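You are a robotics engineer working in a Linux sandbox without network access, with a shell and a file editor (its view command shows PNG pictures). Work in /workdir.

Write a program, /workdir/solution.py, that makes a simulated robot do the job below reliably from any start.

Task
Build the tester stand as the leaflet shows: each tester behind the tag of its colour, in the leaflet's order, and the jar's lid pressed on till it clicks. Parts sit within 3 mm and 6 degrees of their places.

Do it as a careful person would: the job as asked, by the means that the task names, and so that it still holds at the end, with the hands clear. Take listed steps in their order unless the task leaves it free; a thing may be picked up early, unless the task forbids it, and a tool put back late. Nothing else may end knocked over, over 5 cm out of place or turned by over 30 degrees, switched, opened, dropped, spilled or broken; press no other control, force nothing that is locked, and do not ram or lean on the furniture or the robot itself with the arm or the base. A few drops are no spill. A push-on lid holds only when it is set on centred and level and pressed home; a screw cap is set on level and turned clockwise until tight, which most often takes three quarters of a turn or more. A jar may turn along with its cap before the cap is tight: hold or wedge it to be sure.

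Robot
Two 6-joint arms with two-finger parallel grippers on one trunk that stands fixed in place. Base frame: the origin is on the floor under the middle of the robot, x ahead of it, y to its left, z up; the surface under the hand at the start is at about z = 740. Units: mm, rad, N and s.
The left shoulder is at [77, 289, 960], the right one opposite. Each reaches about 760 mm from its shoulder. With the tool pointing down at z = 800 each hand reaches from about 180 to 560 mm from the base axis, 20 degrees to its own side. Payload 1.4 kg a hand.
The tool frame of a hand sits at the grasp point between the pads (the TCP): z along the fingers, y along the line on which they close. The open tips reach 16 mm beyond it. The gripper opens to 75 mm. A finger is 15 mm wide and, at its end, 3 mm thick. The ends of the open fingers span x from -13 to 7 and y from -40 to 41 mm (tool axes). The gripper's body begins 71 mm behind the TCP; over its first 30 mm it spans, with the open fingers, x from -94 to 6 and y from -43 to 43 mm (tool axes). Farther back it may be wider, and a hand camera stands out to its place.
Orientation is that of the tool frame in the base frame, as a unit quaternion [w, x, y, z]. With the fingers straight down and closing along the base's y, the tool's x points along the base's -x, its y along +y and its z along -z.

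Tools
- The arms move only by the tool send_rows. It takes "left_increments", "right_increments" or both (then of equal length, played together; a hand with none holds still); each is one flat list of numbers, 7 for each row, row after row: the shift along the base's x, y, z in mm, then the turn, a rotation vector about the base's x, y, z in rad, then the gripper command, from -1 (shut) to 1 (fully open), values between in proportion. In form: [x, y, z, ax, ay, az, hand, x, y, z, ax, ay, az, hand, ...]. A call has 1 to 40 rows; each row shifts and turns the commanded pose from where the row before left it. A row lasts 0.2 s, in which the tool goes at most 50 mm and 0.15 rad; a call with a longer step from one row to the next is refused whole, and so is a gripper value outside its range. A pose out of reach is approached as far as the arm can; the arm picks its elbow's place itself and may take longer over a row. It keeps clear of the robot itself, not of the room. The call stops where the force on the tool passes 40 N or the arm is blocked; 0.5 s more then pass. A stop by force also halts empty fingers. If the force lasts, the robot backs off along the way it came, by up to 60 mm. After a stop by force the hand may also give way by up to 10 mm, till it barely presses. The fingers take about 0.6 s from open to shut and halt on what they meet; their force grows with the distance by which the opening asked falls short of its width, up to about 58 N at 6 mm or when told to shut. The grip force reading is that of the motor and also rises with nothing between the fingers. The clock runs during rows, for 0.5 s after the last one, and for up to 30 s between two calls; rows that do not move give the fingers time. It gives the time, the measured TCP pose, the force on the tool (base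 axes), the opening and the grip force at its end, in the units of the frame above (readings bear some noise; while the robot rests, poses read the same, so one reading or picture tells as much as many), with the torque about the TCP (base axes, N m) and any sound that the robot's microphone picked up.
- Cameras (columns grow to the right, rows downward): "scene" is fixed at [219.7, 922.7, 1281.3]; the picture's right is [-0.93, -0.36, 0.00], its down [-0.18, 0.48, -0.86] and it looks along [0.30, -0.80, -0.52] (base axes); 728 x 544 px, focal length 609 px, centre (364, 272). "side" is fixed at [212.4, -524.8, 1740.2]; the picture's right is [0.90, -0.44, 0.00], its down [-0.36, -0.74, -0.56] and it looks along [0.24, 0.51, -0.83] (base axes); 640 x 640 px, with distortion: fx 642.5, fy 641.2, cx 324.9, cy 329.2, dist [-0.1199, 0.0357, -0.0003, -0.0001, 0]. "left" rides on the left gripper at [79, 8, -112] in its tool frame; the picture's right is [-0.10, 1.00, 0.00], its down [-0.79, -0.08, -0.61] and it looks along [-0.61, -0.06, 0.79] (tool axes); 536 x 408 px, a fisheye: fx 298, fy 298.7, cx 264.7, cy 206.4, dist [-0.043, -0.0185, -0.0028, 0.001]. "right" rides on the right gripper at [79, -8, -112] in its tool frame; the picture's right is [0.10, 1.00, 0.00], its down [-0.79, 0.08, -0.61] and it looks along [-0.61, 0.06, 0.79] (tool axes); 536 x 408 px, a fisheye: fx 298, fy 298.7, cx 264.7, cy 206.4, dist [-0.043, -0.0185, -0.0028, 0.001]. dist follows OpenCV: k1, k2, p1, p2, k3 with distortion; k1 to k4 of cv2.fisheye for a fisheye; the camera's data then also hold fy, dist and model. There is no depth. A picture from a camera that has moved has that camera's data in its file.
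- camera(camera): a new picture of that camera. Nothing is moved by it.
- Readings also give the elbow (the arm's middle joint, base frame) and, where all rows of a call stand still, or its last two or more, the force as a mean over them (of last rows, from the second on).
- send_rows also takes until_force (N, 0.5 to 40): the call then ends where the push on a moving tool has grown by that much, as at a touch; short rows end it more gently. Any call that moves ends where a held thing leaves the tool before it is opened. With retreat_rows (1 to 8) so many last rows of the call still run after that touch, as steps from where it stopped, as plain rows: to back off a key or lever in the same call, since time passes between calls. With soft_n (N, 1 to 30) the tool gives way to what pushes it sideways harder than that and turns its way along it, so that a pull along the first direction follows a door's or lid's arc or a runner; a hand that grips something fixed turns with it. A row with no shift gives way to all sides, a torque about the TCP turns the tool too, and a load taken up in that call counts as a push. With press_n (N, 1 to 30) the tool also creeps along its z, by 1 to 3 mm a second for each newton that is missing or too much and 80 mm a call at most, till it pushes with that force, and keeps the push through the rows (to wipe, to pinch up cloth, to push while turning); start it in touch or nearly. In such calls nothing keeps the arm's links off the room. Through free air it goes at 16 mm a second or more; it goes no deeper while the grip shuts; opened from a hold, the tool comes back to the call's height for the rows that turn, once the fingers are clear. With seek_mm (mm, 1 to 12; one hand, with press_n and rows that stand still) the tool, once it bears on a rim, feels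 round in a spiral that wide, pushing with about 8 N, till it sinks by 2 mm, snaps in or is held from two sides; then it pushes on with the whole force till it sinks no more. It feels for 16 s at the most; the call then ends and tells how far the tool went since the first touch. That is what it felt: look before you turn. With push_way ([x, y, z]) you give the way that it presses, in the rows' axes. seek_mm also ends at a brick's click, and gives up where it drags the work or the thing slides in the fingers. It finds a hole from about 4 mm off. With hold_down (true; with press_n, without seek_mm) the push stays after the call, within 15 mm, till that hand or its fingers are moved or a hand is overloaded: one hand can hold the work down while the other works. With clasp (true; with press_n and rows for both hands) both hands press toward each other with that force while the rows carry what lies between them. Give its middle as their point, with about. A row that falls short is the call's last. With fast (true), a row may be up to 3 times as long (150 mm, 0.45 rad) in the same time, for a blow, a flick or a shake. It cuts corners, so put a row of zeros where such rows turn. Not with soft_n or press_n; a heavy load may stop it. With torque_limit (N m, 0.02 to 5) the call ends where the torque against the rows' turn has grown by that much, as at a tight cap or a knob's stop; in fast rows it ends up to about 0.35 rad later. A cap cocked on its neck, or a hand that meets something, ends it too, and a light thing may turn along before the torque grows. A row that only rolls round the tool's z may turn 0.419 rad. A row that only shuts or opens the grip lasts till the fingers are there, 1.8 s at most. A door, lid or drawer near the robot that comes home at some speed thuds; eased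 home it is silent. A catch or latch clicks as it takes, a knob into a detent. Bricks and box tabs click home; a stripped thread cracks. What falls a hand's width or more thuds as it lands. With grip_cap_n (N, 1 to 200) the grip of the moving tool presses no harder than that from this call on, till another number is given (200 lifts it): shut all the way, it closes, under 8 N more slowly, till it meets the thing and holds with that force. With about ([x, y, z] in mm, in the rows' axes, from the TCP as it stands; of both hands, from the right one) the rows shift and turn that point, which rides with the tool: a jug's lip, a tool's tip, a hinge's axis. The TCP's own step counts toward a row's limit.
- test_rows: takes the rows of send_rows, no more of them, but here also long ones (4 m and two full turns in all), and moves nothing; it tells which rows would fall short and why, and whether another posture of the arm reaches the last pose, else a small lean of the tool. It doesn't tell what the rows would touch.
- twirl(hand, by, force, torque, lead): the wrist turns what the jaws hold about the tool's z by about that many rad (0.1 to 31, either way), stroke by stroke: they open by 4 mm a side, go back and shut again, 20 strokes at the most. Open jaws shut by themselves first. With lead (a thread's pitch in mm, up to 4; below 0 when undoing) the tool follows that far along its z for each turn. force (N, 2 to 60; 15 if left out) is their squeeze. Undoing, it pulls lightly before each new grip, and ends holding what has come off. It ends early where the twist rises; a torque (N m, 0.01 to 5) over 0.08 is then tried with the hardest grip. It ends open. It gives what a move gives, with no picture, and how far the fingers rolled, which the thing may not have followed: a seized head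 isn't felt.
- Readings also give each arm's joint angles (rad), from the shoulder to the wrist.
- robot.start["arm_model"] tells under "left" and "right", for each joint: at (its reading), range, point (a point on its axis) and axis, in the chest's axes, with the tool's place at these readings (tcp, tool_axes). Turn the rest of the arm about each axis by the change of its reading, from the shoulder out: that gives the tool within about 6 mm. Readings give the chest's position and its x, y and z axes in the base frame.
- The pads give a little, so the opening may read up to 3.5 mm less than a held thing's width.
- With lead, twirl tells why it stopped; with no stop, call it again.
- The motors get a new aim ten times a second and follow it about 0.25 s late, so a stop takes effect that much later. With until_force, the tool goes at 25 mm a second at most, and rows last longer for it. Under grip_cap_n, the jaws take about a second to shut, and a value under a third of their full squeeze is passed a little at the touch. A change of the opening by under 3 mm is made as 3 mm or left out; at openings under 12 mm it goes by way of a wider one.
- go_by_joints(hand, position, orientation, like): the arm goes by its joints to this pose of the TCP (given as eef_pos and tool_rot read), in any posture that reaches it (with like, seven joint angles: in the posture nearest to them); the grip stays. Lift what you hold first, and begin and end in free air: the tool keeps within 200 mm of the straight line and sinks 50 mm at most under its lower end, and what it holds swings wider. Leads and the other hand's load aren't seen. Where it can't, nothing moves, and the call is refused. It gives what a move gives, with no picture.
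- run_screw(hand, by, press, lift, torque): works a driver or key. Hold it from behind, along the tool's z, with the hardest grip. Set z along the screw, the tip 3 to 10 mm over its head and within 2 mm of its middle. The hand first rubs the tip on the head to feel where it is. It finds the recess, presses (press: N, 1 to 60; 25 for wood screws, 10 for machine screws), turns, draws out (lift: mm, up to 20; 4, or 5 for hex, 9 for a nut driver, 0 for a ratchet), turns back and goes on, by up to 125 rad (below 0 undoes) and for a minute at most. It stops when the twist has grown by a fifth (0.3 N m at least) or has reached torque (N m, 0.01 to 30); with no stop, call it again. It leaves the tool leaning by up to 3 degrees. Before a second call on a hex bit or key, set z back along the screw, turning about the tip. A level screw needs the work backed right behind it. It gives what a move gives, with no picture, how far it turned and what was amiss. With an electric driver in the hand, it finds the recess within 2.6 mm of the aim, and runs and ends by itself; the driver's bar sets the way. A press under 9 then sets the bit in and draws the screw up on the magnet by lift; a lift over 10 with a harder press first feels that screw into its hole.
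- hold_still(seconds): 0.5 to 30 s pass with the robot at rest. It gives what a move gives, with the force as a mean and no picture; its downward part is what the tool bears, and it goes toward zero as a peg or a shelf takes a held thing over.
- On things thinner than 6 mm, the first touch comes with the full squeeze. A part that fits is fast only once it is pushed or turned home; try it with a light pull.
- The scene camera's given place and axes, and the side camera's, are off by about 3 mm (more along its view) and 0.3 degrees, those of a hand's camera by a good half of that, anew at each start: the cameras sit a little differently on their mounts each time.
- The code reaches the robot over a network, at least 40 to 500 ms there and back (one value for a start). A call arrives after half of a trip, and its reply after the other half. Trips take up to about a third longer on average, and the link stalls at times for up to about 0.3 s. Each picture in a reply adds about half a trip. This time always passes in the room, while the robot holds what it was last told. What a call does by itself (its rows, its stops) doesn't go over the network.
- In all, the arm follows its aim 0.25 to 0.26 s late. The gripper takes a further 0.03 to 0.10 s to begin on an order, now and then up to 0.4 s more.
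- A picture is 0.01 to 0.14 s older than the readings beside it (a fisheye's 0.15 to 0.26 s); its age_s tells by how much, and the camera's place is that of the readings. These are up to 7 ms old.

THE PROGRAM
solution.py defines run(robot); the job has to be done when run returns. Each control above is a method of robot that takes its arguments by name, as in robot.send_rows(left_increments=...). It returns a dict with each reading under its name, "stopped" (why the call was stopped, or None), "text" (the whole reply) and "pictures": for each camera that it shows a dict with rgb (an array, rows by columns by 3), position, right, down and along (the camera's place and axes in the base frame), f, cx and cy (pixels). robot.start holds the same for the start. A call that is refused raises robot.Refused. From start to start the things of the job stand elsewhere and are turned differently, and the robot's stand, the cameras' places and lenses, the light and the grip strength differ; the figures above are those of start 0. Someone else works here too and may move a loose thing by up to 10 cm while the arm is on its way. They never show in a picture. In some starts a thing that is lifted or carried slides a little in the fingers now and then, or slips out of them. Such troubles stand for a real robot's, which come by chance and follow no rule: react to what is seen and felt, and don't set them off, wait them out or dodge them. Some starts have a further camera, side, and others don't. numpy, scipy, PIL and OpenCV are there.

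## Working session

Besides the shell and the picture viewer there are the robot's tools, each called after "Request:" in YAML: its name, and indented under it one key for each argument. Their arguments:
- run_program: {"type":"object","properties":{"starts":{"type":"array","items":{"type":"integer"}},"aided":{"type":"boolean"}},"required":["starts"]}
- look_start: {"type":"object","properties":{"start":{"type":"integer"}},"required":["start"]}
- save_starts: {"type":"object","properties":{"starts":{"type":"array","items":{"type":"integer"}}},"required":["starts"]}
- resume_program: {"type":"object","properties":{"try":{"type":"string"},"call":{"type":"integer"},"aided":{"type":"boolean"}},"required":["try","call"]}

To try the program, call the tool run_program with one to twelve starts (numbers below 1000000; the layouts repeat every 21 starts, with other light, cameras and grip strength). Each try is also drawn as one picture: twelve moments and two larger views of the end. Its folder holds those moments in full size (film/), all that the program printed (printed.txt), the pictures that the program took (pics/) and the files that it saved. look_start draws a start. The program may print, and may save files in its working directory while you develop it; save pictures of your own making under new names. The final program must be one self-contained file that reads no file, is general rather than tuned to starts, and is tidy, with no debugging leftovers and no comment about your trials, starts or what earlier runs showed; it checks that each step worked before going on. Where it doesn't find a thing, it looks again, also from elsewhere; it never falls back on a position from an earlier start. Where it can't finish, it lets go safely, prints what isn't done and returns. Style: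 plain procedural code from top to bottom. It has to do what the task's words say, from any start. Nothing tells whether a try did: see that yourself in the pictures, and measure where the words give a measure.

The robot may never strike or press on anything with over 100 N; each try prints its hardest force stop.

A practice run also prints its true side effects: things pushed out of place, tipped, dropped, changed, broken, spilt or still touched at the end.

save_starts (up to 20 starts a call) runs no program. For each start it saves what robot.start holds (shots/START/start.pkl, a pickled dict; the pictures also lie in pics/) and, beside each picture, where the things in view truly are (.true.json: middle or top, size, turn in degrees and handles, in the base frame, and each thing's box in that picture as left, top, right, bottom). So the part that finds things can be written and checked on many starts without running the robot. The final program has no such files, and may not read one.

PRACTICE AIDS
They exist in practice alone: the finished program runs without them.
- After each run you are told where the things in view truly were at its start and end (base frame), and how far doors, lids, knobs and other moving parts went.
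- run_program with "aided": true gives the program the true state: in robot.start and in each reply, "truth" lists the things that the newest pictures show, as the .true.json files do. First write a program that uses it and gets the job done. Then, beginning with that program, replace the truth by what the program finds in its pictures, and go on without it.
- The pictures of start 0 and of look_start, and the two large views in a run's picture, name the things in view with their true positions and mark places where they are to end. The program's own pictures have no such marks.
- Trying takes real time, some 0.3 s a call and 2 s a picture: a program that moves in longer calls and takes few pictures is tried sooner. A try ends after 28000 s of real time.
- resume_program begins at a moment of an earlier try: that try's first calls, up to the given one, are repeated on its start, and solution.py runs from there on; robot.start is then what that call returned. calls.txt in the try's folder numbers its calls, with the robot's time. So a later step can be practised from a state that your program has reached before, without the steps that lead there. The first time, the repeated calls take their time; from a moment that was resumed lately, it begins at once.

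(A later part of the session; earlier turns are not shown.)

```bash
cd /workdir && wc -l src/*.py && cat src/p3_sight.py
```

```text
   113 src/dev.py
   214 src/p1_geo.py
   226 src/p2_model.py
   389 src/p3_sight.py
   323 src/p4_arm.py
   294 src/p5_find.py
   338 src/p6_plan.py
   356 src/p7_hand.py
   178 src/p8_drag.py
    66 src/p9_job.py
  2497 total


# ------------------------------------------------------------------ filter
# Each node hangs on a parent (None is the room) and has six error states: a
# small shift and turn in its own frame, or, for a hand, its joints' errors.

BELIEF = {'cov': np.zeros((0, 0))}


def spread(x, y, z, about_x, about_y, about_z):
    return np.diag(np.r_[x, y, z, np.radians([about_x, about_y, about_z])] ** 2)


def on_surface(mm, degrees):
    return spread(mm, mm, 0.1, 0.03, 0.03, degrees)


def put(name, parent, T, cov, socket=False):
    """Sets a node anew, with no memory of what was known of it."""
    if name not in NODES:
        start = len(BELIEF['cov'])
        kind = name if name in SHAPES else name.split()[0]
        NODES[name] = dict(states=slice(start, start + 6), shape=SHAPES.get(kind), lost=False, seen=True)
        BELIEF['cov'] = np.pad(BELIEF['cov'], (0, 6))
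    NODES[name].update(parent=parent, T=T, socket=socket)
    states = NODES[name]['states']
    BELIEF['cov'][states], BELIEF['cov'][:, states] = 0, 0
    loosen(name, cov)


def loosen(name, cov):
    states = NODES[name]['states']
    BELIEF['cov'][states, states] += cov


def joints(hand):
    """The true joint angles, as far as they are known."""
    return ARM[hand]['read'] + NODES[hand]['T']


def where(name):
    if name is None:
        return np.eye(4)
    if name in HANDS:
        return chain(name, joints(name))[0]
    return where(NODES[name]['parent']) @ NODES[name]['T']


def lineage(name):
    return [] if name is None else [name] + lineage(NODES[name]['parent'])


def leverage(name):
    """The node's twist in the room for each error state."""
    A = np.zeros((6, len(BELIEF['cov'])))
    for link in lineage(name):
        if link in HANDS:
            A[:, NODES[link]['states']] = jacobian(link, joints(link), np.zeros(3))[1]
            link = 'mount ' + link
        A[:, NODES[link]['states']] = twist(where(link))
    return A


def hang(name, parent):
    """Gives a node a new parent and leaves it where it is."""
    W, F = where(name), np.eye(len(BELIEF['cov']))
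    F[NODES[name]['states']] = np.linalg.solve(twist(W), leverage(name) - leverage(parent))
    BELIEF['cov'] = F @ BELIEF['cov'] @ F.T
    NODES[name].update(parent=parent, T=inv(where(parent)) @ W)


def correct(errors):
    for name, node in NODES.items():
        e = errors[node['states']]
        node['T'] = node['T'] + e if name in HANDS else node['T'] @ pose(e[:3], rot(e[3:]))


def constrain(H, wanted, sigma):
    """A Kalman update: H times the errors is measured as wanted."""
    cov = BELIEF['cov']
    gain = np.linalg.solve(H @ cov @ H.T + np.diag(np.square(sigma)), H @ cov).T
    correct(gain @ wanted)
    cov = cov - gain @ H @ cov
    BELIEF['cov'] = (cov + cov.T) / 2


def drift(hand):
    """The joints' errors change as the arm moves."""
    arm = ARM[hand]
    moved, arm['looked'] = abs(arm['read'] - arm['looked']), arm['read']
    moved[1:4] += 0.3 * norm(moved[1:4])
    change = np.minimum(0.022 * moved, (0.007, 0.009, 0.015, 0.012, 0.01, 0.01))
    loosen(hand, np.diag(np.minimum(moved, 0.0025) ** 2 + change ** 2 + 1e-8))


def remember():
    return BELIEF['cov'].copy(), {name: dict(node) for name, node in NODES.items()}


def restore(memory):
    BELIEF['cov'] = memory[0].copy()
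    for name, node in memory[1].items():
        NODES[name].update(node)


def things():
    return [name for name, node in NODES.items()
            if node['shape'] and not any(NODES[link]['lost'] for link in lineage(name))]


def scenery():
    """Shapes and poses of all things and of both hands, by name."""
    items = {name: (NODES[name]['shape'], where(name)) for name in things()}
    for hand in HANDS:
        T, half = where(hand), ARM[hand]['opening'] / 2
        items[hand + ' +'] = SHAPES['finger +'], T @ shift(y=half)
        items[hand + ' -'] = SHAPES['finger -'], T @ shift(y=-half)
        items[hand + ' palm'] = SHAPES['palm'], T
    return items


# ------------------------------------------------------------------- sight

def log_colour(colour):
    return np.log(colour + 10.0)


def subset(samples, keep):
    return {key: value[keep] for key, value in samples.items()}


def in_picture(pic, pixels, border=4):
    size = np.array(pic['rgb'].shape[1::-1])
    ok = ((pixels > border) & (pixels < size - 1 - border)).all(-1)
    return ok & (norm(pixels - size / 2) < 275) if pic.get('model') == 'fisheye' else ok


def edge_samples(pic, names, items, spacing=3.0):
    """Points on the edges that the picture should show, with their contrast.

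    Along a faint outline the light decides which side is the brighter one.
    """
    C, keys, rows = where(pic['node']), list(items), []
    eye, to_camera, models = C[:3, 3], inv(C), list(items.values())
    for name in names:
        form, W = items[name]
        local, r = form['points'].copy(), form['outline']
        toward = (apply(inv(W), eye) - local) * [1, 1, 0]
        lean = np.minimum(abs(r) / (norm(toward) + 1e-9), 1)
        local += ((abs(r) * lean)[:, None] * unit(toward)
                  + (r * np.sqrt(1 - lean ** 2))[:, None] * np.cross(UP, unit(toward)))
        P = apply(W, local)
        Pc = apply(to_camera, P)
        pixel = project(pic, Pc)
        along = project(pic, Pc + form['tangents'] @ (to_camera @ W)[:3, :3].T) - pixel
        ok = in_picture(pic, pixel) | ('wide' in pic)
        ok &= (Pc[:, 2] > 0.45 * norm(Pc)) & (norm(along) * norm(Pc) > 0.24 * pic['f'])
        ok &= np.diff(np.floor(np.cumsum(2 * norm(along)) / spacing), prepend=-1) > 0
        k = keys.index(name)
        rows.append((np.full(ok.sum(), k), 1000 * k + form['edge'][ok], P[ok], pixel[ok],
                     unit(along[ok])[:, ::-1] * [-1, 1]))
    s = dict(zip(('item', 'edge', 'point', 'pixel', 'normal'), map(np.concatenate, zip(*rows))))
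    s['range'] = norm(s['point'] - eye)
    s = subset(s, cast(models, eye, unit(s['point'] - eye))[0] > s['range'] - 0.6)
    beside = s['pixel'][:, None] + np.array([-2.5, -0.4, 0.4, 2.5])[:, None] * s['normal'][:, None]
    depth, colour, item = cast(models, eye, sight_line(pic, beside.reshape(-1, 2)) @ C[:3, :3].T)
    depth, colour, item = depth.reshape(-1, 4), log_colour(colour).reshape(-1, 4, 3), item.reshape(-1, 4)
    step, own = colour[:, 2] - colour[:, 1], item == s['item'][:, None]
    outline = (abs(depth[:, 1] - depth[:, 2]) > 5) | (item[:, 1] != item[:, 2])
    s['faint'] = outline & (norm(step) < 0.6)
    s['contrast'] = np.where(s['faint'], 0.6, norm(step))
    s['hue'], s['level'] = unit(step), np.exp(colour[:, 1:3].mean(1))
    clean = norm(colour[:, 3] - colour[:, 0] - step) < 0.35 * s['contrast']
    s['shading'] = (np.ptp(step, axis=1) < 0.15) & own[:, 1:3].all(1) & (s['contrast'] < 1.3) & ~s['faint']
    s['sure'] = (np.where(clean, 1, 0.25) * np.where(s['shading'], 0.25, 1) * np.where(s['faint'], 0.6, 1)
                 * np.clip(s['contrast'] / 0.6, 0, 1))
    s['name'] = np.array(keys)[s['item']]
    covered = ((depth < s['range'][:, None] - 6) & ~own).any(1)
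    return subset(s, (s['contrast'] > 0.22) & ~covered)


def colours_at(pic, blur, pixels):
    if blur not in pic:
        pic[blur] = cv2.GaussianBlur(pic['rgb'].astype(np.float32), (0, 0), blur)
    flat = pixels.reshape(-1, 2).astype(np.float32)
    grid = np.pad(flat, ((0, 256 - len(flat) % 256), (0, 0))).reshape(-1, 256, 2)
    values = cv2.remap(pic[blur], grid, None, cv2.INTER_LINEAR, borderMode=cv2.BORDER_REPLICATE)
    return values.reshape(-1, 3)[:len(flat)].reshape(*pixels.shape[:-1], 3)


def find_edges(pic, s, reach):
    """For each sample, the offset (pixels) to the best fitting edge and its quality."""
    offsets = np.arange(-reach - 1.5, reach + 1.51, 0.5)
    across = s['pixel'][:, None] + offsets[:, None] * s['normal'][:, None]
    along = (s['normal'][:, ::-1] * [1, -1])[:, None]
    profile = sum(colours_at(pic, 0.7, across + a * along) for a in (-1.2, 0, 1.2)) / 3
    rise = (profile[:, 4:] - profile[:, :-4]) / s['level'][:, None]
    change, offsets = log_colour(profile[:, 4:]) - log_colour(profile[:, :-4]), offsets[2:-2]
    faint = s['faint'][:, None]
    slope, match = (np.where(faint, norm(v), np.einsum('nsc,nc->ns', v, s['hue'])) for v in (rise, change))
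    quality = np.clip(match / (0.3 * s['contrast'][:, None]), 0, 1.3)
    shadow = (~s['faint'] * (0.6 - abs(s['hue'].mean(1))))[:, None, None] * change.mean(2, keepdims=True)
    quality *= (match > 0.5 * norm(change - shadow)) & (match > 0.05 + 0.05 * faint)
    peak = (slope[:, 1:-1] >= slope[:, :-2]) & (slope[:, 1:-1] > slope[:, 2:])
    score = quality[:, 1:-1] * peak * np.exp(-0.5 * (offsets[1:-1] / reach) ** 2)
    row, best = np.arange(len(score)), score.argmax(1) + 1
    a, b, c = slope[row, best - 1], slope[row, best], slope[row, best + 1]
    offset = offsets[best] + 0.25 * (a - c) / np.minimum(a - 2 * b + c, -1e-9)
    found = score.max(1) > 0.1
    return np.where(found, offset, 0), np.where(found, np.minimum(quality[row, best], 1), 0)


def edge_scores(pic, s, pixels, blur):
    """How well the samples fit (up to 1) when moved to each set of pixels."""
    change = (log_colour(colours_at(pic, blur, pixels + s['normal'] * blur))
              - log_colour(colours_at(pic, blur, pixels - s['normal'] * blur)))
    size, alike = norm(change), np.einsum('znc,nc->zn', change, s['hue'])
    match = np.where(s['faint'], np.minimum(size - 0.05, 0.17), 1.5 * alike - 0.5 * size)
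    return np.clip(match / (0.35 * s['contrast']), -0.3, 1) @ s['sure'] / s['sure'].sum()


def pixel_leverage(pic, s, root):
    """How the samples' pixels move with z, where the errors are root times z."""
    C, own = where(pic['node']), leverage(pic['node'])
    Pc = apply(inv(C), s['point'])
    J = np.stack([project(pic, Pc + 0.1 * C[k, :3]) - s['pixel'] for k in range(3)], -1) * 10
    J = np.concatenate([J, np.cross(s['point'][:, None], J)], -1)
    B = np.zeros((len(J), 2, root.shape[1]))
    for name in np.unique(s['name']):
        node, mine = name if name in NODES else name.split()[0], s['name'] == name
        B[mine] = J[mine] @ ((leverage(node) - own) @ root)
    return B


def sweep(pic, s, root):
    """A coarse random search over the errors that move the edges most."""
    s = subset(s, RNG.permutation(len(s['item']))[:250])
    B = pixel_leverage(pic, s, root)
    _, size, ways = np.linalg.svd(B.reshape(-1, B.shape[2]) / np.sqrt(len(B)), full_matrices=False)
    ways, size = ways[size > 0.7], size[size > 0.7]
    if not len(size):
        return np.zeros(B.shape[2])
    B, best, width, blur = B @ ways.T, np.zeros((1, len(size))), 1.3 * size, 4.0
    while width.max() > 0.4:
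        blur = min(blur, max(1.0, 2 ** np.round(np.log2(width.max() / 3))))
        tries = best[RNG.integers(len(best), size=400)] + RNG.normal(size=(400, len(size))) * width / size
        tries = np.vstack([best, tries])
        score = edge_scores(pic, s, s['pixel'] + np.einsum('nak,zk->zna', B, tries), blur)
        best = tries[np.argsort(0.006 * (tries ** 2).sum(1) - score)[:10]]
        width = np.minimum(width, 0.55 * width.max())
    return best[0] @ ways


def fit(pic, names, enough=0.5):
    """Fits the named things to a picture and returns the share of edges that agree.

    The filter is left as it was unless that share is enough.
    """
    memory, size = remember(), len(BELIEF['cov'])
    root, z = np.linalg.cholesky(BELIEF['cov'] + 1e-11 * np.eye(size)), np.zeros(size)
    for reach in (0, 3, 2, 1.5):
        s = edge_samples(pic, names, scenery(), 2.0 if len(names) == 1 else 3.0)
        if s['sure'].sum() < 10:
            restore(memory)
            return UNSEEN
        if not reach:
            move = sweep(pic, s, root)
        else:
            offset, quality = find_edges(pic, s, reach)
            H = np.einsum('na,nak->nk', s['normal'], pixel_leverage(pic, s, root))
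            _, edge, count = np.unique(s['edge'], return_inverse=True, return_counts=True)
            item = np.unique(s['item'], return_inverse=True)[1]
            trust = np.array([TRUST.get(name.split()[-1], 1.0) for name in s['name']])
            shared = 0.15 ** 2 + (0.15 * pic['f'] / s['range']) ** 2
            base = quality * trust * s['sure'] / (0.4 ** 2 + count[edge] * shared)
            telling = s['sure'] * np.where((s['faint'] | s['shading']) & (quality == 0), 0.4, 1)
            leeway = np.maximum(1.2, np.where(s['name'] == 'cup', 2, 1) * pic['f'] / s['range'])
            move = np.zeros(size)
            for again in range(4):
                error = offset - H @ move
                good = (quality > 0) & (abs(error) < leeway)
                weight = base / (1 + (error / (0.3 * reach)) ** 2)
                if again or reach < 3:
                    agreeing = np.bincount(item, good * telling) / np.bincount(item, telling)
                    weight *= np.clip(5 * agreeing - 1.5, 0.01, 1)[item]
                normal = np.eye(size) + H.T * weight @ H
                move = np.linalg.solve(normal, H.T * weight @ offset - z)
        z += move
        correct(root @ move)
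    share = np.average(good, weights=telling)
    if share < enough:
        restore(memory)
    else:
        cov = root @ np.linalg.solve(normal, root.T)
        BELIEF['cov'] = (cov + cov.T) / 2
    return share


UNSEEN, SHIFTS, SQUAT = -1.0, (0, 2, 6), ('cup', 'jar', 'lid')
TRUST = {'+': 0.1, '-': 0.1, 'tray': 0.3, 'jar': 0.4}


def snap(camera):
    """A new picture; one from a hand that is still creeping is taken again. A stretched arm creeps for longer."""
    if camera in HANDS and ARM[camera]['read'][2] < 0.7:
        take_readings(ROBOT['link'].hold_still(seconds=2))
    for _ in range(4):
        pic = dict(ROBOT['link'].camera(camera=camera)['pictures'][camera], node='camera ' + camera)
        if camera not in HANDS:
            break
        arm = ARM[camera]
        before, arm['pose'] = arm['pose'], camera_pose(pic) @ inv(arm['bracket'])
        arm['read'] = solve(camera, mount_error(camera) @ arm['pose'], arm['read'], arm['stops'])[0]
        if apart(before, arm['pose'])[0] < 1.2:
            break
    for hand in HANDS:
        drift(hand)
    return pic


def family(name):
    return [member for member in things() if name in lineage(member)]


def middle_of(name):
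    form = NODES[name]['shape']
    return (form['low'] + form['high']) / 2


def in_own_frame(name, W, cov):
    """Turns a spread in the room's axes, about a thing's middle, into one in its own frame."""
    A = twist(pose(middle_of(name), W[:3, :3].T))
    return A @ cov @ A.T


def in_fingers(name, cov):
    """Turns a spread in the tool's frame into one in the frame of the thing that it holds."""
    A = twist(inv(NODES[name]['T']))
    return A @ cov @ A.T


def freedom(name, mm):
    """How a thing may have shifted unseen: between the fingers, in its socket or on its floor."""
    if NODES[name]['parent'] in HANDS:
        return in_fingers(name, spread(mm, mm / 3, mm, mm / 2, 2 * mm, mm / 2))
    if NODES[name]['socket']:
        return spread(mm / 3, mm / 3, mm / 3, mm, mm, mm / 3)
    return in_own_frame(name, where(name), on_surface(mm, mm))


def fit_shifted(pic, name, shifts):
    """Fits a thing, giving it more freedom (mm) only where that fits clearly better.

    A long one that is held and still fits badly may have swung round between the fingers.
    """
    memory, best = remember(), (2 * UNSEEN, None)
    swings = (15, -15, 30, -30, 45, -45) * bool(holder_of(name) and shifts == SHIFTS and name not in SQUAT)
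    for mm, swing in [(mm, 0) for mm in shifts] + [(4, swing) for swing in swings]:
        if mm and not UNSEEN < best[0] < (0.6 if swing else 0.87 - mm / 40):
            break
        restore(memory)
        NODES[name]['T'] = turn(y=swing) @ NODES[name]['T']
        loosen(name, freedom(name, mm))
        share = fit(pic, family(name))
        if not mm or share > max(best[0] + 0.13, 0.68):
            best = share, remember()
    restore(best[1])
    return best[0]


def look(camera, wanted=None, shifts=(0,)):
    """Takes a picture and fits the known things to it, largest group first, then the wanted one."""
    pic, items, shares = snap(camera), scenery(), {}
    for name in things():
        loosen(name, spread(0.03, 0.03, 0.003, 0.001, 0.001, 0.02))
    groups = {root: [name for name in family(root) if name != wanted] for root in things()
              if NODES[root]['parent'] is None and root != wanted}
    sizes = {root: edge_samples(pic, names, items)['sure'].sum() for root, names in groups.items()}
    roots = [root for root in sorted(sizes, key=sizes.get, reverse=True) if sizes[root] > 15]
    for enough in (0.6, 0.5):
        shares = {root: fit(pic, groups[root], enough) for root in roots}
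        if not shares or max(shares.values()) > enough or camera not in HANDS:
            break
        loosen(camera, np.eye(6) * 0.012 ** 2)
    pic['astray'] = [root for root in roots if UNSEEN < shares[root] < 0.4 and sizes[root] > 50]
    pic['share'] = shares
    if wanted:
        shares[wanted] = fit_shifted(pic, wanted, shifts)
    return pic
```

```bash
cd /workdir && cat src/p7_hand.py
```

```text
# ---------------------------------------------------------------- handling

def view_merit(hand, T, points, busy, slant):
    """How well a hand at T sees points past the balls of the busy arm; slant is the cost of a flat view."""
    q, miss = solve(hand, T)
    if miss > 1 or slack(hand, q) < 0.1:
        return -10.0
    balls, C = arm_balls(hand, q), T @ NODES['camera ' + hand]['T']
    room = min(gap(balls, obstacles(), 40), ball_gap(balls, busy) - 25)
    rays, ranges, centres = unit(points - C[:3, 3]), norm(points - C[:3, 3]), busy[:, :3] - C[:3, 3]
    along = rays @ centres.T
    hidden = ((norm(centres) ** 2 - along ** 2 < busy[:, 3] ** 2) & (along < ranges[:, None] - 10)).any(1)
    fingers = [(SHAPES['finger +'], T @ shift(y=37)), (SHAPES['finger -'], T @ shift(y=-37)), (SHAPES['palm'], T)]
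    hidden |= cast(FURNITURE + on_table() + fingers, C[:3, 3], rays)[0] < ranges - 10
    hidden |= (abs(rays @ C[:3, 0]) > 0.68) | (abs(rays @ C[:3, 1]) > 0.58)
    return 1 - hidden.mean() - ranges.mean() / 700 - slant * (1 + rays[:, 2].mean()) + min(room - 35, 0) / 15


def watch(hand, points, busy_poses=(), stay=0.12, slant=0.0):
    """Puts a free hand where its camera sees points, clear of the other hand's poses.

    Stay is the worth of not moving; below zero, it asks for a view from another side.
    """
    worker, middle = other(hand), points.mean(0)
    sight = unit(middle - where('camera ' + hand)[:3, 3])
    stances = [solve(worker, T)[0] for T in busy_poses] or [joints(worker)]
    busy = np.vstack([arm_balls(worker, q, load=False) for q in stances])
    options = [(view_merit(hand, where(hand), points, busy, slant) + stay, None)]
    for off, tilt, far in itertools.product(range(-60, 61, 20), (0, 15, 30, 45), (220, 280, 350, 430)):
        T = pointing(bearing(hand, middle) + off, tilt)
        T[:3, 3] = middle - apply(T, NODES['camera ' + hand]['T'][:3, 3] + far * unit([-0.27, 0, 1]))
        change = min(0.5, norm(sight - T[:3, :3] @ unit([-0.27, 0, 1])))
        options.append((view_merit(hand, T, points, busy, slant) + change * (stay < 0), T))
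    for _, T in sorted(options, key=lambda option: -option[0])[:8]:
        spare, path = (0, []) if T is None else route(hand, T)
        log('watch', hand, round(_, 2), None if T is None else six(T), round(spare))
        if spare > -6:
            if path:
                drive(hand, path)
            break
    if ARM[hand]['opening'] < 70:
        set_fingers(hand, 75)


def grip(hand, name, grasp, opening, width, hover=18):
    """Closes the fingers gently on a thing; grasp is the tool's pose in the thing's frame."""
    travel(hand, backed_off(where(name) @ grasp, hover + 25))
    expect(hand, name)
    if abs(ARM[hand]['opening'] - opening) > 2:
        set_fingers(hand, opening)
    glide(hand, backed_off(where(name) @ grasp, hover))
    expect(hand, name)
    settle(hand, backed_off(where(name) @ grasp, hover))
    log('over', name, (inv(where(name) @ grasp) @ where(hand))[1, 3].round(1))
    if abs((inv(where(name) @ grasp) @ where(hand))[1, 3]) > 7:
        glide(hand, backed_off(where(hand), 35), 8)
        raise Trouble(f'the fingers do not come over the {name}')
    glide(hand, where(name) @ grasp, 6)
    if name != 'plinth':
        look(hand, name, SHIFTS[:2])
    if settle(hand, where(name) @ grasp, 3.5, 2):
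        rows = [joints(hand)] * 4
        if kind_of(name) in PLATES and not holder_of(name) and width > 10 and where(name)[2, 2] < 0.5:
            drive(hand, rows, [spring(hand, rows[0], -force * UP) for force in (1, 2, 2.5, 2.5)])
            send(hand, [ARM[hand]['aim']] * 2, [-1, -1], grip_cap_n=14)
        else:
            set_fingers(hand, 0, grip_cap_n=14)
    log('shut', six(inv(where(name) @ grasp) @ where(hand)), ARM[hand]['opening'])
    ARM[hand]['hold'] = ARM[hand]['opening']
    if not max(1.0, width - 4) < ARM[hand]['hold'] < width + 2:
        let_go(hand, opening)
        loosen(name, freedom(name, 4))
        raise Trouble(f'the fingers missed the {name}')


def squeeze(hand):
    set_fingers(hand, 0, grip_cap_n=200)


def let_go(hand, opening):
    set_fingers(hand, opening)
    glide(hand, backed_off(where(hand), 50), 8)


def squared(name, grasp):
    """Notes that the fingers have centred and squared a part."""
    A = twist(grasp)
    H, E = np.zeros((3, len(BELIEF['cov']))), NODES[name]['T'] @ grasp
    loosen(name, A @ spread(0.5, 1 + abs(E[1, 3]) / 2, 0.5, 3, 1, 2) @ A.T)
    H[:, NODES[name]['states']] = twist(inv(grasp))[[1, 3, 5]]
    constrain(H, -np.r_[E[1, 3], rotvec(E[:3, :3])[[0, 2]]], [0.4, 0.012, 0.03])


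HOVER = dict(side=30, step=22, board=38, tag=22, tester=28, cup=35, jar=30, lid=18)


def pick(name, hand, grasp, aside, width):
    kind = kind_of(name)
    log('PICK', hand, name, grasp[:3, 3], np.degrees(np.arccos(-grasp[2, 2])).round(), width, aside[1,3])
    askew = solve(hand, shift(z=10) @ where(name) @ grasp)[1] > 5
    grip(hand, name, grasp @ aside, width + PICK_ROOM, width, HOVER[kind])
    hang(name, hand)
    if not askew:
        squeeze(hand)
    glide(hand, shift(z=ENTRY[kind][3] + 14) @ where(hand), 5)
    if askew:
        squeeze(hand)
    squared(name, grasp)


def set_down(holder, hand, name):
    """Stands a held part on the table or a tray, where a hand can take it on."""
    W = choose_place(holder, hand, name)
    log('SET DOWN', holder, six(W))
    ROBOT['spin'] = picking(holder, name, W, inv(NODES[name]['T']), ARM[holder]['hold'])[1]
    travel(holder, tool_for(name, shift(z=35) @ W))
    look(holder, name, SHIFTS)
    glide(holder, tool_for(name, shift(z=5) @ W), 6)
    settle(holder, tool_for(name, shift(z=5) @ W), 2, 2)
    play(holder, name, [(5, W, -1.5 * UP, (0, 0, 0)), (2, W, -1.5 * UP, (0, 0, 0))])
    set_fingers(holder, 0)
    floor = next((tray for tray in STOCK if W[2, 3] > TABLE and over(tray, W[None, :2, 3])[0]), None)
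    W = shift(*where(name)[:2, 3], W[2, 3]) @ turn(z=yaw_of(where(name)))
    put(name, floor, inv(where(floor)) @ W, on_surface(3, 2))
    let_go(holder, ARM[holder]['hold'] + PLACE_ROOM + 2)


def hand_over(name, W, grasp, width):
    """Passes a part to the other hand, which takes it at the pose W with a grasp."""
    giver = holder_of(name)
    taker = other(giver)
    log('HAND OVER', giver, six(W), six(grasp))
    park(taker)
    travel(giver, W @ inv(NODES[name]['T']))
    look(giver, name, SHIFTS)
    grip(taker, name, grasp, width + PICK_ROOM, width)
    hang(name, taker)
    squeeze(taker)
    let_go(giver, ARM[giver]['hold'] + PICK_ROOM)
    squared(name, grasp)
    look(giver, name, SHIFTS)


def regrip(hand, name):
    """Changes the hold on a part for one that suits its place: by way of the table, or else of the other hand."""
    while not can_stand(name, inv(NODES[name]['T'])):
        hand_over(name, *next_hand_over(hand, name))
        if held(hand):
            return
    park(other(holder_of(name)))
    set_down(holder_of(name), hand, name)
    park(other(hand))
    pick(name, *choose_grasp(hand, name, 0)[1:])


def well_held(hand, name):
    """Whether a hand holds a part by a grasp that was meant for its place, and still reaches that place."""
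    return held(hand) and not ROBOT['makeshift'] and placing(hand, name, inv(NODES[name]['T']))[0] > -20


def take(hand, name, daring):
    """Gets a part into a hand. One that lies awkwardly is lifted in whatever way works, and gripped anew."""
    if not holder_of(name):
        ease, *way = choose_grasp(hand, name, daring)
        log('ease', round(ease, 1))
        ROBOT['makeshift'] = ease < (-30 if kind_of(name) in PLATES and where(name)[2, 2] > 0.9 else 3 * daring - 8)
        if ROBOT['makeshift']:
            way = choose_rescue(hand, name, daring)
            park(other(way[0]))
        pick(name, *way)
    if not well_held(hand, name):
        regrip(hand, name)
        ROBOT['makeshift'] = False
        park(other(hand))
        park(hand)


def unsteady_frame(degrees):
    """The sides have play in their slots, and the whole frame can lean with them."""
    mode = np.zeros(len(BELIEF['cov']))
    for name in FRAME:
        if NODES[name]['parent'] == 'plinth':
            mode[NODES[name]['states']] = sway(name), 0, 0, 0, kind_of(name) == 'side', 0
            loosen(name, spread(0.1, 0.05, 0.02, 0.02, 0.2 * (kind_of(name) == 'side'), 0.02))
    BELIEF['cov'] += np.outer(mode, mode) * np.radians(degrees) ** 2


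def note_seated(name):
    """Puts a part in its seat, with the play that it has there."""
    wobble = dict(tag=2.0, tester=1.5, cup=1.0, jar=1.0).get(kind_of(name), 0.2)
    put(name, BASES[name], inv(where(BASES[name])) @ seat_of(name),
        spread(0.4, 0.3, 0.1, wobble, 0.3 + wobble / 2, 0.3), True)


def tool_for(name, W):
    return W @ turn(z=ROBOT['spin']) @ inv(NODES[name]['T'])


def play(hand, name, keys):
    """Leads a held part through keys: rows, pose, force and the point it acts at (seat's axes)."""
    seat, poses, forces, points = seat_of(name), [], [], []
    last = (where(name) @ turn(z=-ROBOT['spin']), np.zeros(3), np.array(keys[0][3], float))
    for rows, W, force, point in keys:
        for f in np.arange(1, rows + 1) / rows:
            poses.append(blend(last[0], W, f))
            forces.append(seat[:3, :3] @ (last[1] + f * (force - last[1])))
            points.append(apply(poses[-1], last[2] + f * (point - last[2])))
        last = W, np.array(force, float), np.array(point, float)
    path = joint_path(hand, [tool_for(name, W) for W in poses])
    return drive(hand, path, [spring(hand, *row) for row in zip(path, forces, points)])


def seat_error(name):
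    return inv(seat_of(name)) @ where(name) @ turn(z=-ROBOT['spin'])


def proud(name):
    """How far (mm) the highest part of a thing's foot is above its seat."""
    form = NODES[name]['shape']
    foot = form['skin'][form['skin'][:, 2] < form['low'][2] + 0.1]
    return apply(seat_error(name), foot)[:, 2].max() - form['low'][2]


def circling(name, push):
    """Keys that work a part home: it is rocked, and drawn round in circles as wide as the frame's play."""
    form, keys = NODES[name]['shape'], []
    play_x, rock = frame_play(name) + 2 * (name in FRAME[2:]), np.minimum(3, 90 / form['high'][1::-1])
    for a in np.radians(np.arange(180, 720, 90)):
        W = seat_of(name) @ shift(x=play_x * np.cos(a)) @ turn(*rock * (np.sin(a), np.cos(a)))
        keys.append((3 + int(play_x / 4), W, (2.5 * np.cos(a), 2 * np.sin(a), -push), (0, 0, 0)))
    return keys


def watch_grip(camera, name):
    """Looks at a held part. If it has slid far, the way to its place has to be planned anew.

    A tester swings easily by its cap. The smaller parts show a slide only to the camera that carries them.
    """
    before, tester = NODES[name]['T'], kind_of(name) == 'tester'
    if tester:
        loosen(name, in_fingers(name, spread(0.3, 0.1, 0.3, 0.2, 2 if held(camera) else 3, 0.2)))
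    pic = look(camera, name, SHIFTS if held(camera) or tester or name in FRAME else (0,))
    log('inhand', six(inv(before) @ NODES[name]['T']))
    if apart(before, NODES[name]['T'])[1] > 7:
        raise Trouble(f'the {name} has slid in the fingers')
    return pic


def aim(hand, name):
    """Brings a held part just over its seat, by the pictures of both hands; returns whether it got there.

    A step comes in from the front, as there is no room behind it.
    """
    depth, standoff = ENTRY[kind_of(name)][3], 16 * (kind_of(name) == 'step')
    above = tool_for(name, entry_pose(name, depth + 31) @ shift(y=-standoff))
    travel(hand, above if solve(hand, above)[1] < 1 else shift(z=-13) @ above)
    loosen(name, spread(0.5, 0.5, 0.5, 0.5, 0.5, 0.5))
    watch_grip(hand, name)
    if name in FRAME:
        watch_grip(other(hand), name)
    glide(hand, tool_for(name, entry_pose(name, depth + 6) @ shift(y=-0.4 * standoff)), 6)
    cameras = (other(hand), hand) if kind_of(name) == 'tester' else (hand, other(hand))
    pics = [watch_grip(camera, name) for camera in cameras]
    if all('plinth' in pic['astray'] for pic in pics):
        NODES['plinth']['lost'] = True
        raise Trouble('the stand is not where it was')
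    near = settle(hand, tool_for(name, entry_pose(name, depth + 5)), 0.8)
    log('aimed', six(inv(entry_pose(name, depth + 5)) @ where(name) @ turn(z=-ROBOT['spin'])))
    return near


def press_lid(hand):
    """Presses the lid on, harder each time, and returns whether it has clicked."""
    for force in (10, 18, 26, 33):
        if ROBOT['clicked']:
            break
        level = seat_of('lid') @ shift(z=seat_error('lid')[2, 3]), -force * UP, (0, 0, 0)
        play(hand, 'lid', [(6, *level), (4, *level)])
        log('press', force, six(seat_error('lid')), ROBOT['reply'][hand + '_contact_force'])
    return ROBOT['clicked']


def feel_in(hand, name):
    """Sets the leading corner down, draws it against the rim, then rights the part and presses it."""
    corner, _, inset, depth = ENTRY[kind_of(name)]
    lead, bias = np.r_[corner, 0], -2.0 * np.r_[np.sign(inset), 0]
    home = seat_of(name), -3 * UP, (0, 0, 0)
    rim = depth - 10 * (name == 'board')
    keys = [(4, entry_pose(name, depth - 2), (0, 0, 0), lead), (2, entry_pose(name, rim - 2), -2.0 * UP, lead)]
    if kind_of(name) == 'tag':
        give = pose(where('plinth')[:3, 0] * frame_play(BASES[name]))
        keys += [(4, entry_pose(name, rim - 3, 1, (1, 0)), (0, 2, -2), lead),
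                 (3, entry_pose(name, rim - 4, (0.4, 1), (1, 0)), (0, 1, -2), lead),
                 (6, give @ entry_pose(name, rim - 4, (0.3, 1), 0), (3.5, 0.5, -1.5), lead),
                 (5, give @ entry_pose(name, depth / 3, 0, 0), (2, 0, -2.5), 0.5 * lead)]
    else:
        keys += [(5, entry_pose(name, rim - 3, 1, 0), bias - 2.0 * UP, lead),
                 (6, entry_pose(name, depth / 3, 0, 0), 0.5 * bias - 2.5 * UP, 0.5 * lead)]
    play(hand, name, keys + [(3, *home)])
    log('pressed', six(seat_error(name)), proud(name).round(1))
    if name == 'lid':
        return press_lid(hand)
    for push in (3, 6, 9):
        astray = kind_of(name) == 'tag' and abs(seat_error(name)[1, 3]) > 4
        if astray or proud(name) < (1 if push == 3 else 2.2) or (push > 3 and proud(name) > rim - 2):
            break
        play(hand, name, [(1, *home), *circling(name, push), (3, *home)])
        log('wiggled', six(seat_error(name)), proud(name).round(1))
    off = abs(seat_error(name)[:2, 3]) - (10 + frame_play(name), 6 if kind_of(name) in ('tag', 'board') else 14)
    return -5 < proud(name) < 3.5 and off.max() < 0


def insert(hand, name, again):
    """Puts a held part in its seat. At a further attempt it is watched from elsewhere, and then gripped anew."""
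    depth, skin_points = ENTRY[kind_of(name)][3], NODES[name]['shape']['skin']
    ROBOT['spin'] = placing(hand, name, inv(NODES[name]['T']))[1]
    hover, ROBOT['clicked'] = entry_pose(name, depth + 6), False
    watch(other(hand), apply(hover, skin_points[skin_points[:, 2] < 20]),
          [tool_for(name, shift(z=z) @ hover) for z in (-depth, 40)], -1 if again else 0.12)
    for _ in range(3):
        near = aim(hand, name)
        checkpoint(name + ' aim')
        if near and feel_in(hand, name):
            play(hand, name, [(4, ideal_seat(name) @ shift(z=seat_error(name)[2, 3]), -0.5 * UP, (0, 0, 0))])
            return
        set_fingers(hand, 0)
        glide(hand, shift(z=max(10, depth + 10 - seat_error(name)[2, 3])) @ where(hand), 5)
        unsteady_frame(2)
    ROBOT['makeshift'] = again and can_stand(name, inv(NODES[name]['T']))
    raise Trouble(f'the {name} does not go in')


def sits(hand, name):
    """Whether the pictures show a part in its seat. A doubt has to hold from a second place."""
    for again in (False, True):
        if again:
            watch(hand, apply(seat_of(name), NODES[name]['shape']['skin']), stay=-1, slant=0.5)
        note_seated(name)
        unsteady_frame(2)
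        shares = look(other(hand), name)['share'][name], look(hand, name, SHIFTS)['share'][name]
        log('DONE', name, six(seat_error(name)), 'lean', np.degrees(frame_lean()).round(1), true_error(name))
        if max(shares) > 0.58 and norm(seat_error(name)[:2, 3]) < 3 and proud(name) < 2.8:
            return True
    NODES[name]['lost'] = max(shares) <= 0.58
    return False


def release(hand, name):
    set_fingers(hand, 0)
    log('relaxed', six(seat_error(name)))
    note_seated(name)
    let_go(hand, WIDTH[kind_of(name)] + PLACE_ROOM)
    if not sits(hand, name):
        raise Trouble(f'the {name} does not sit in its place')
```

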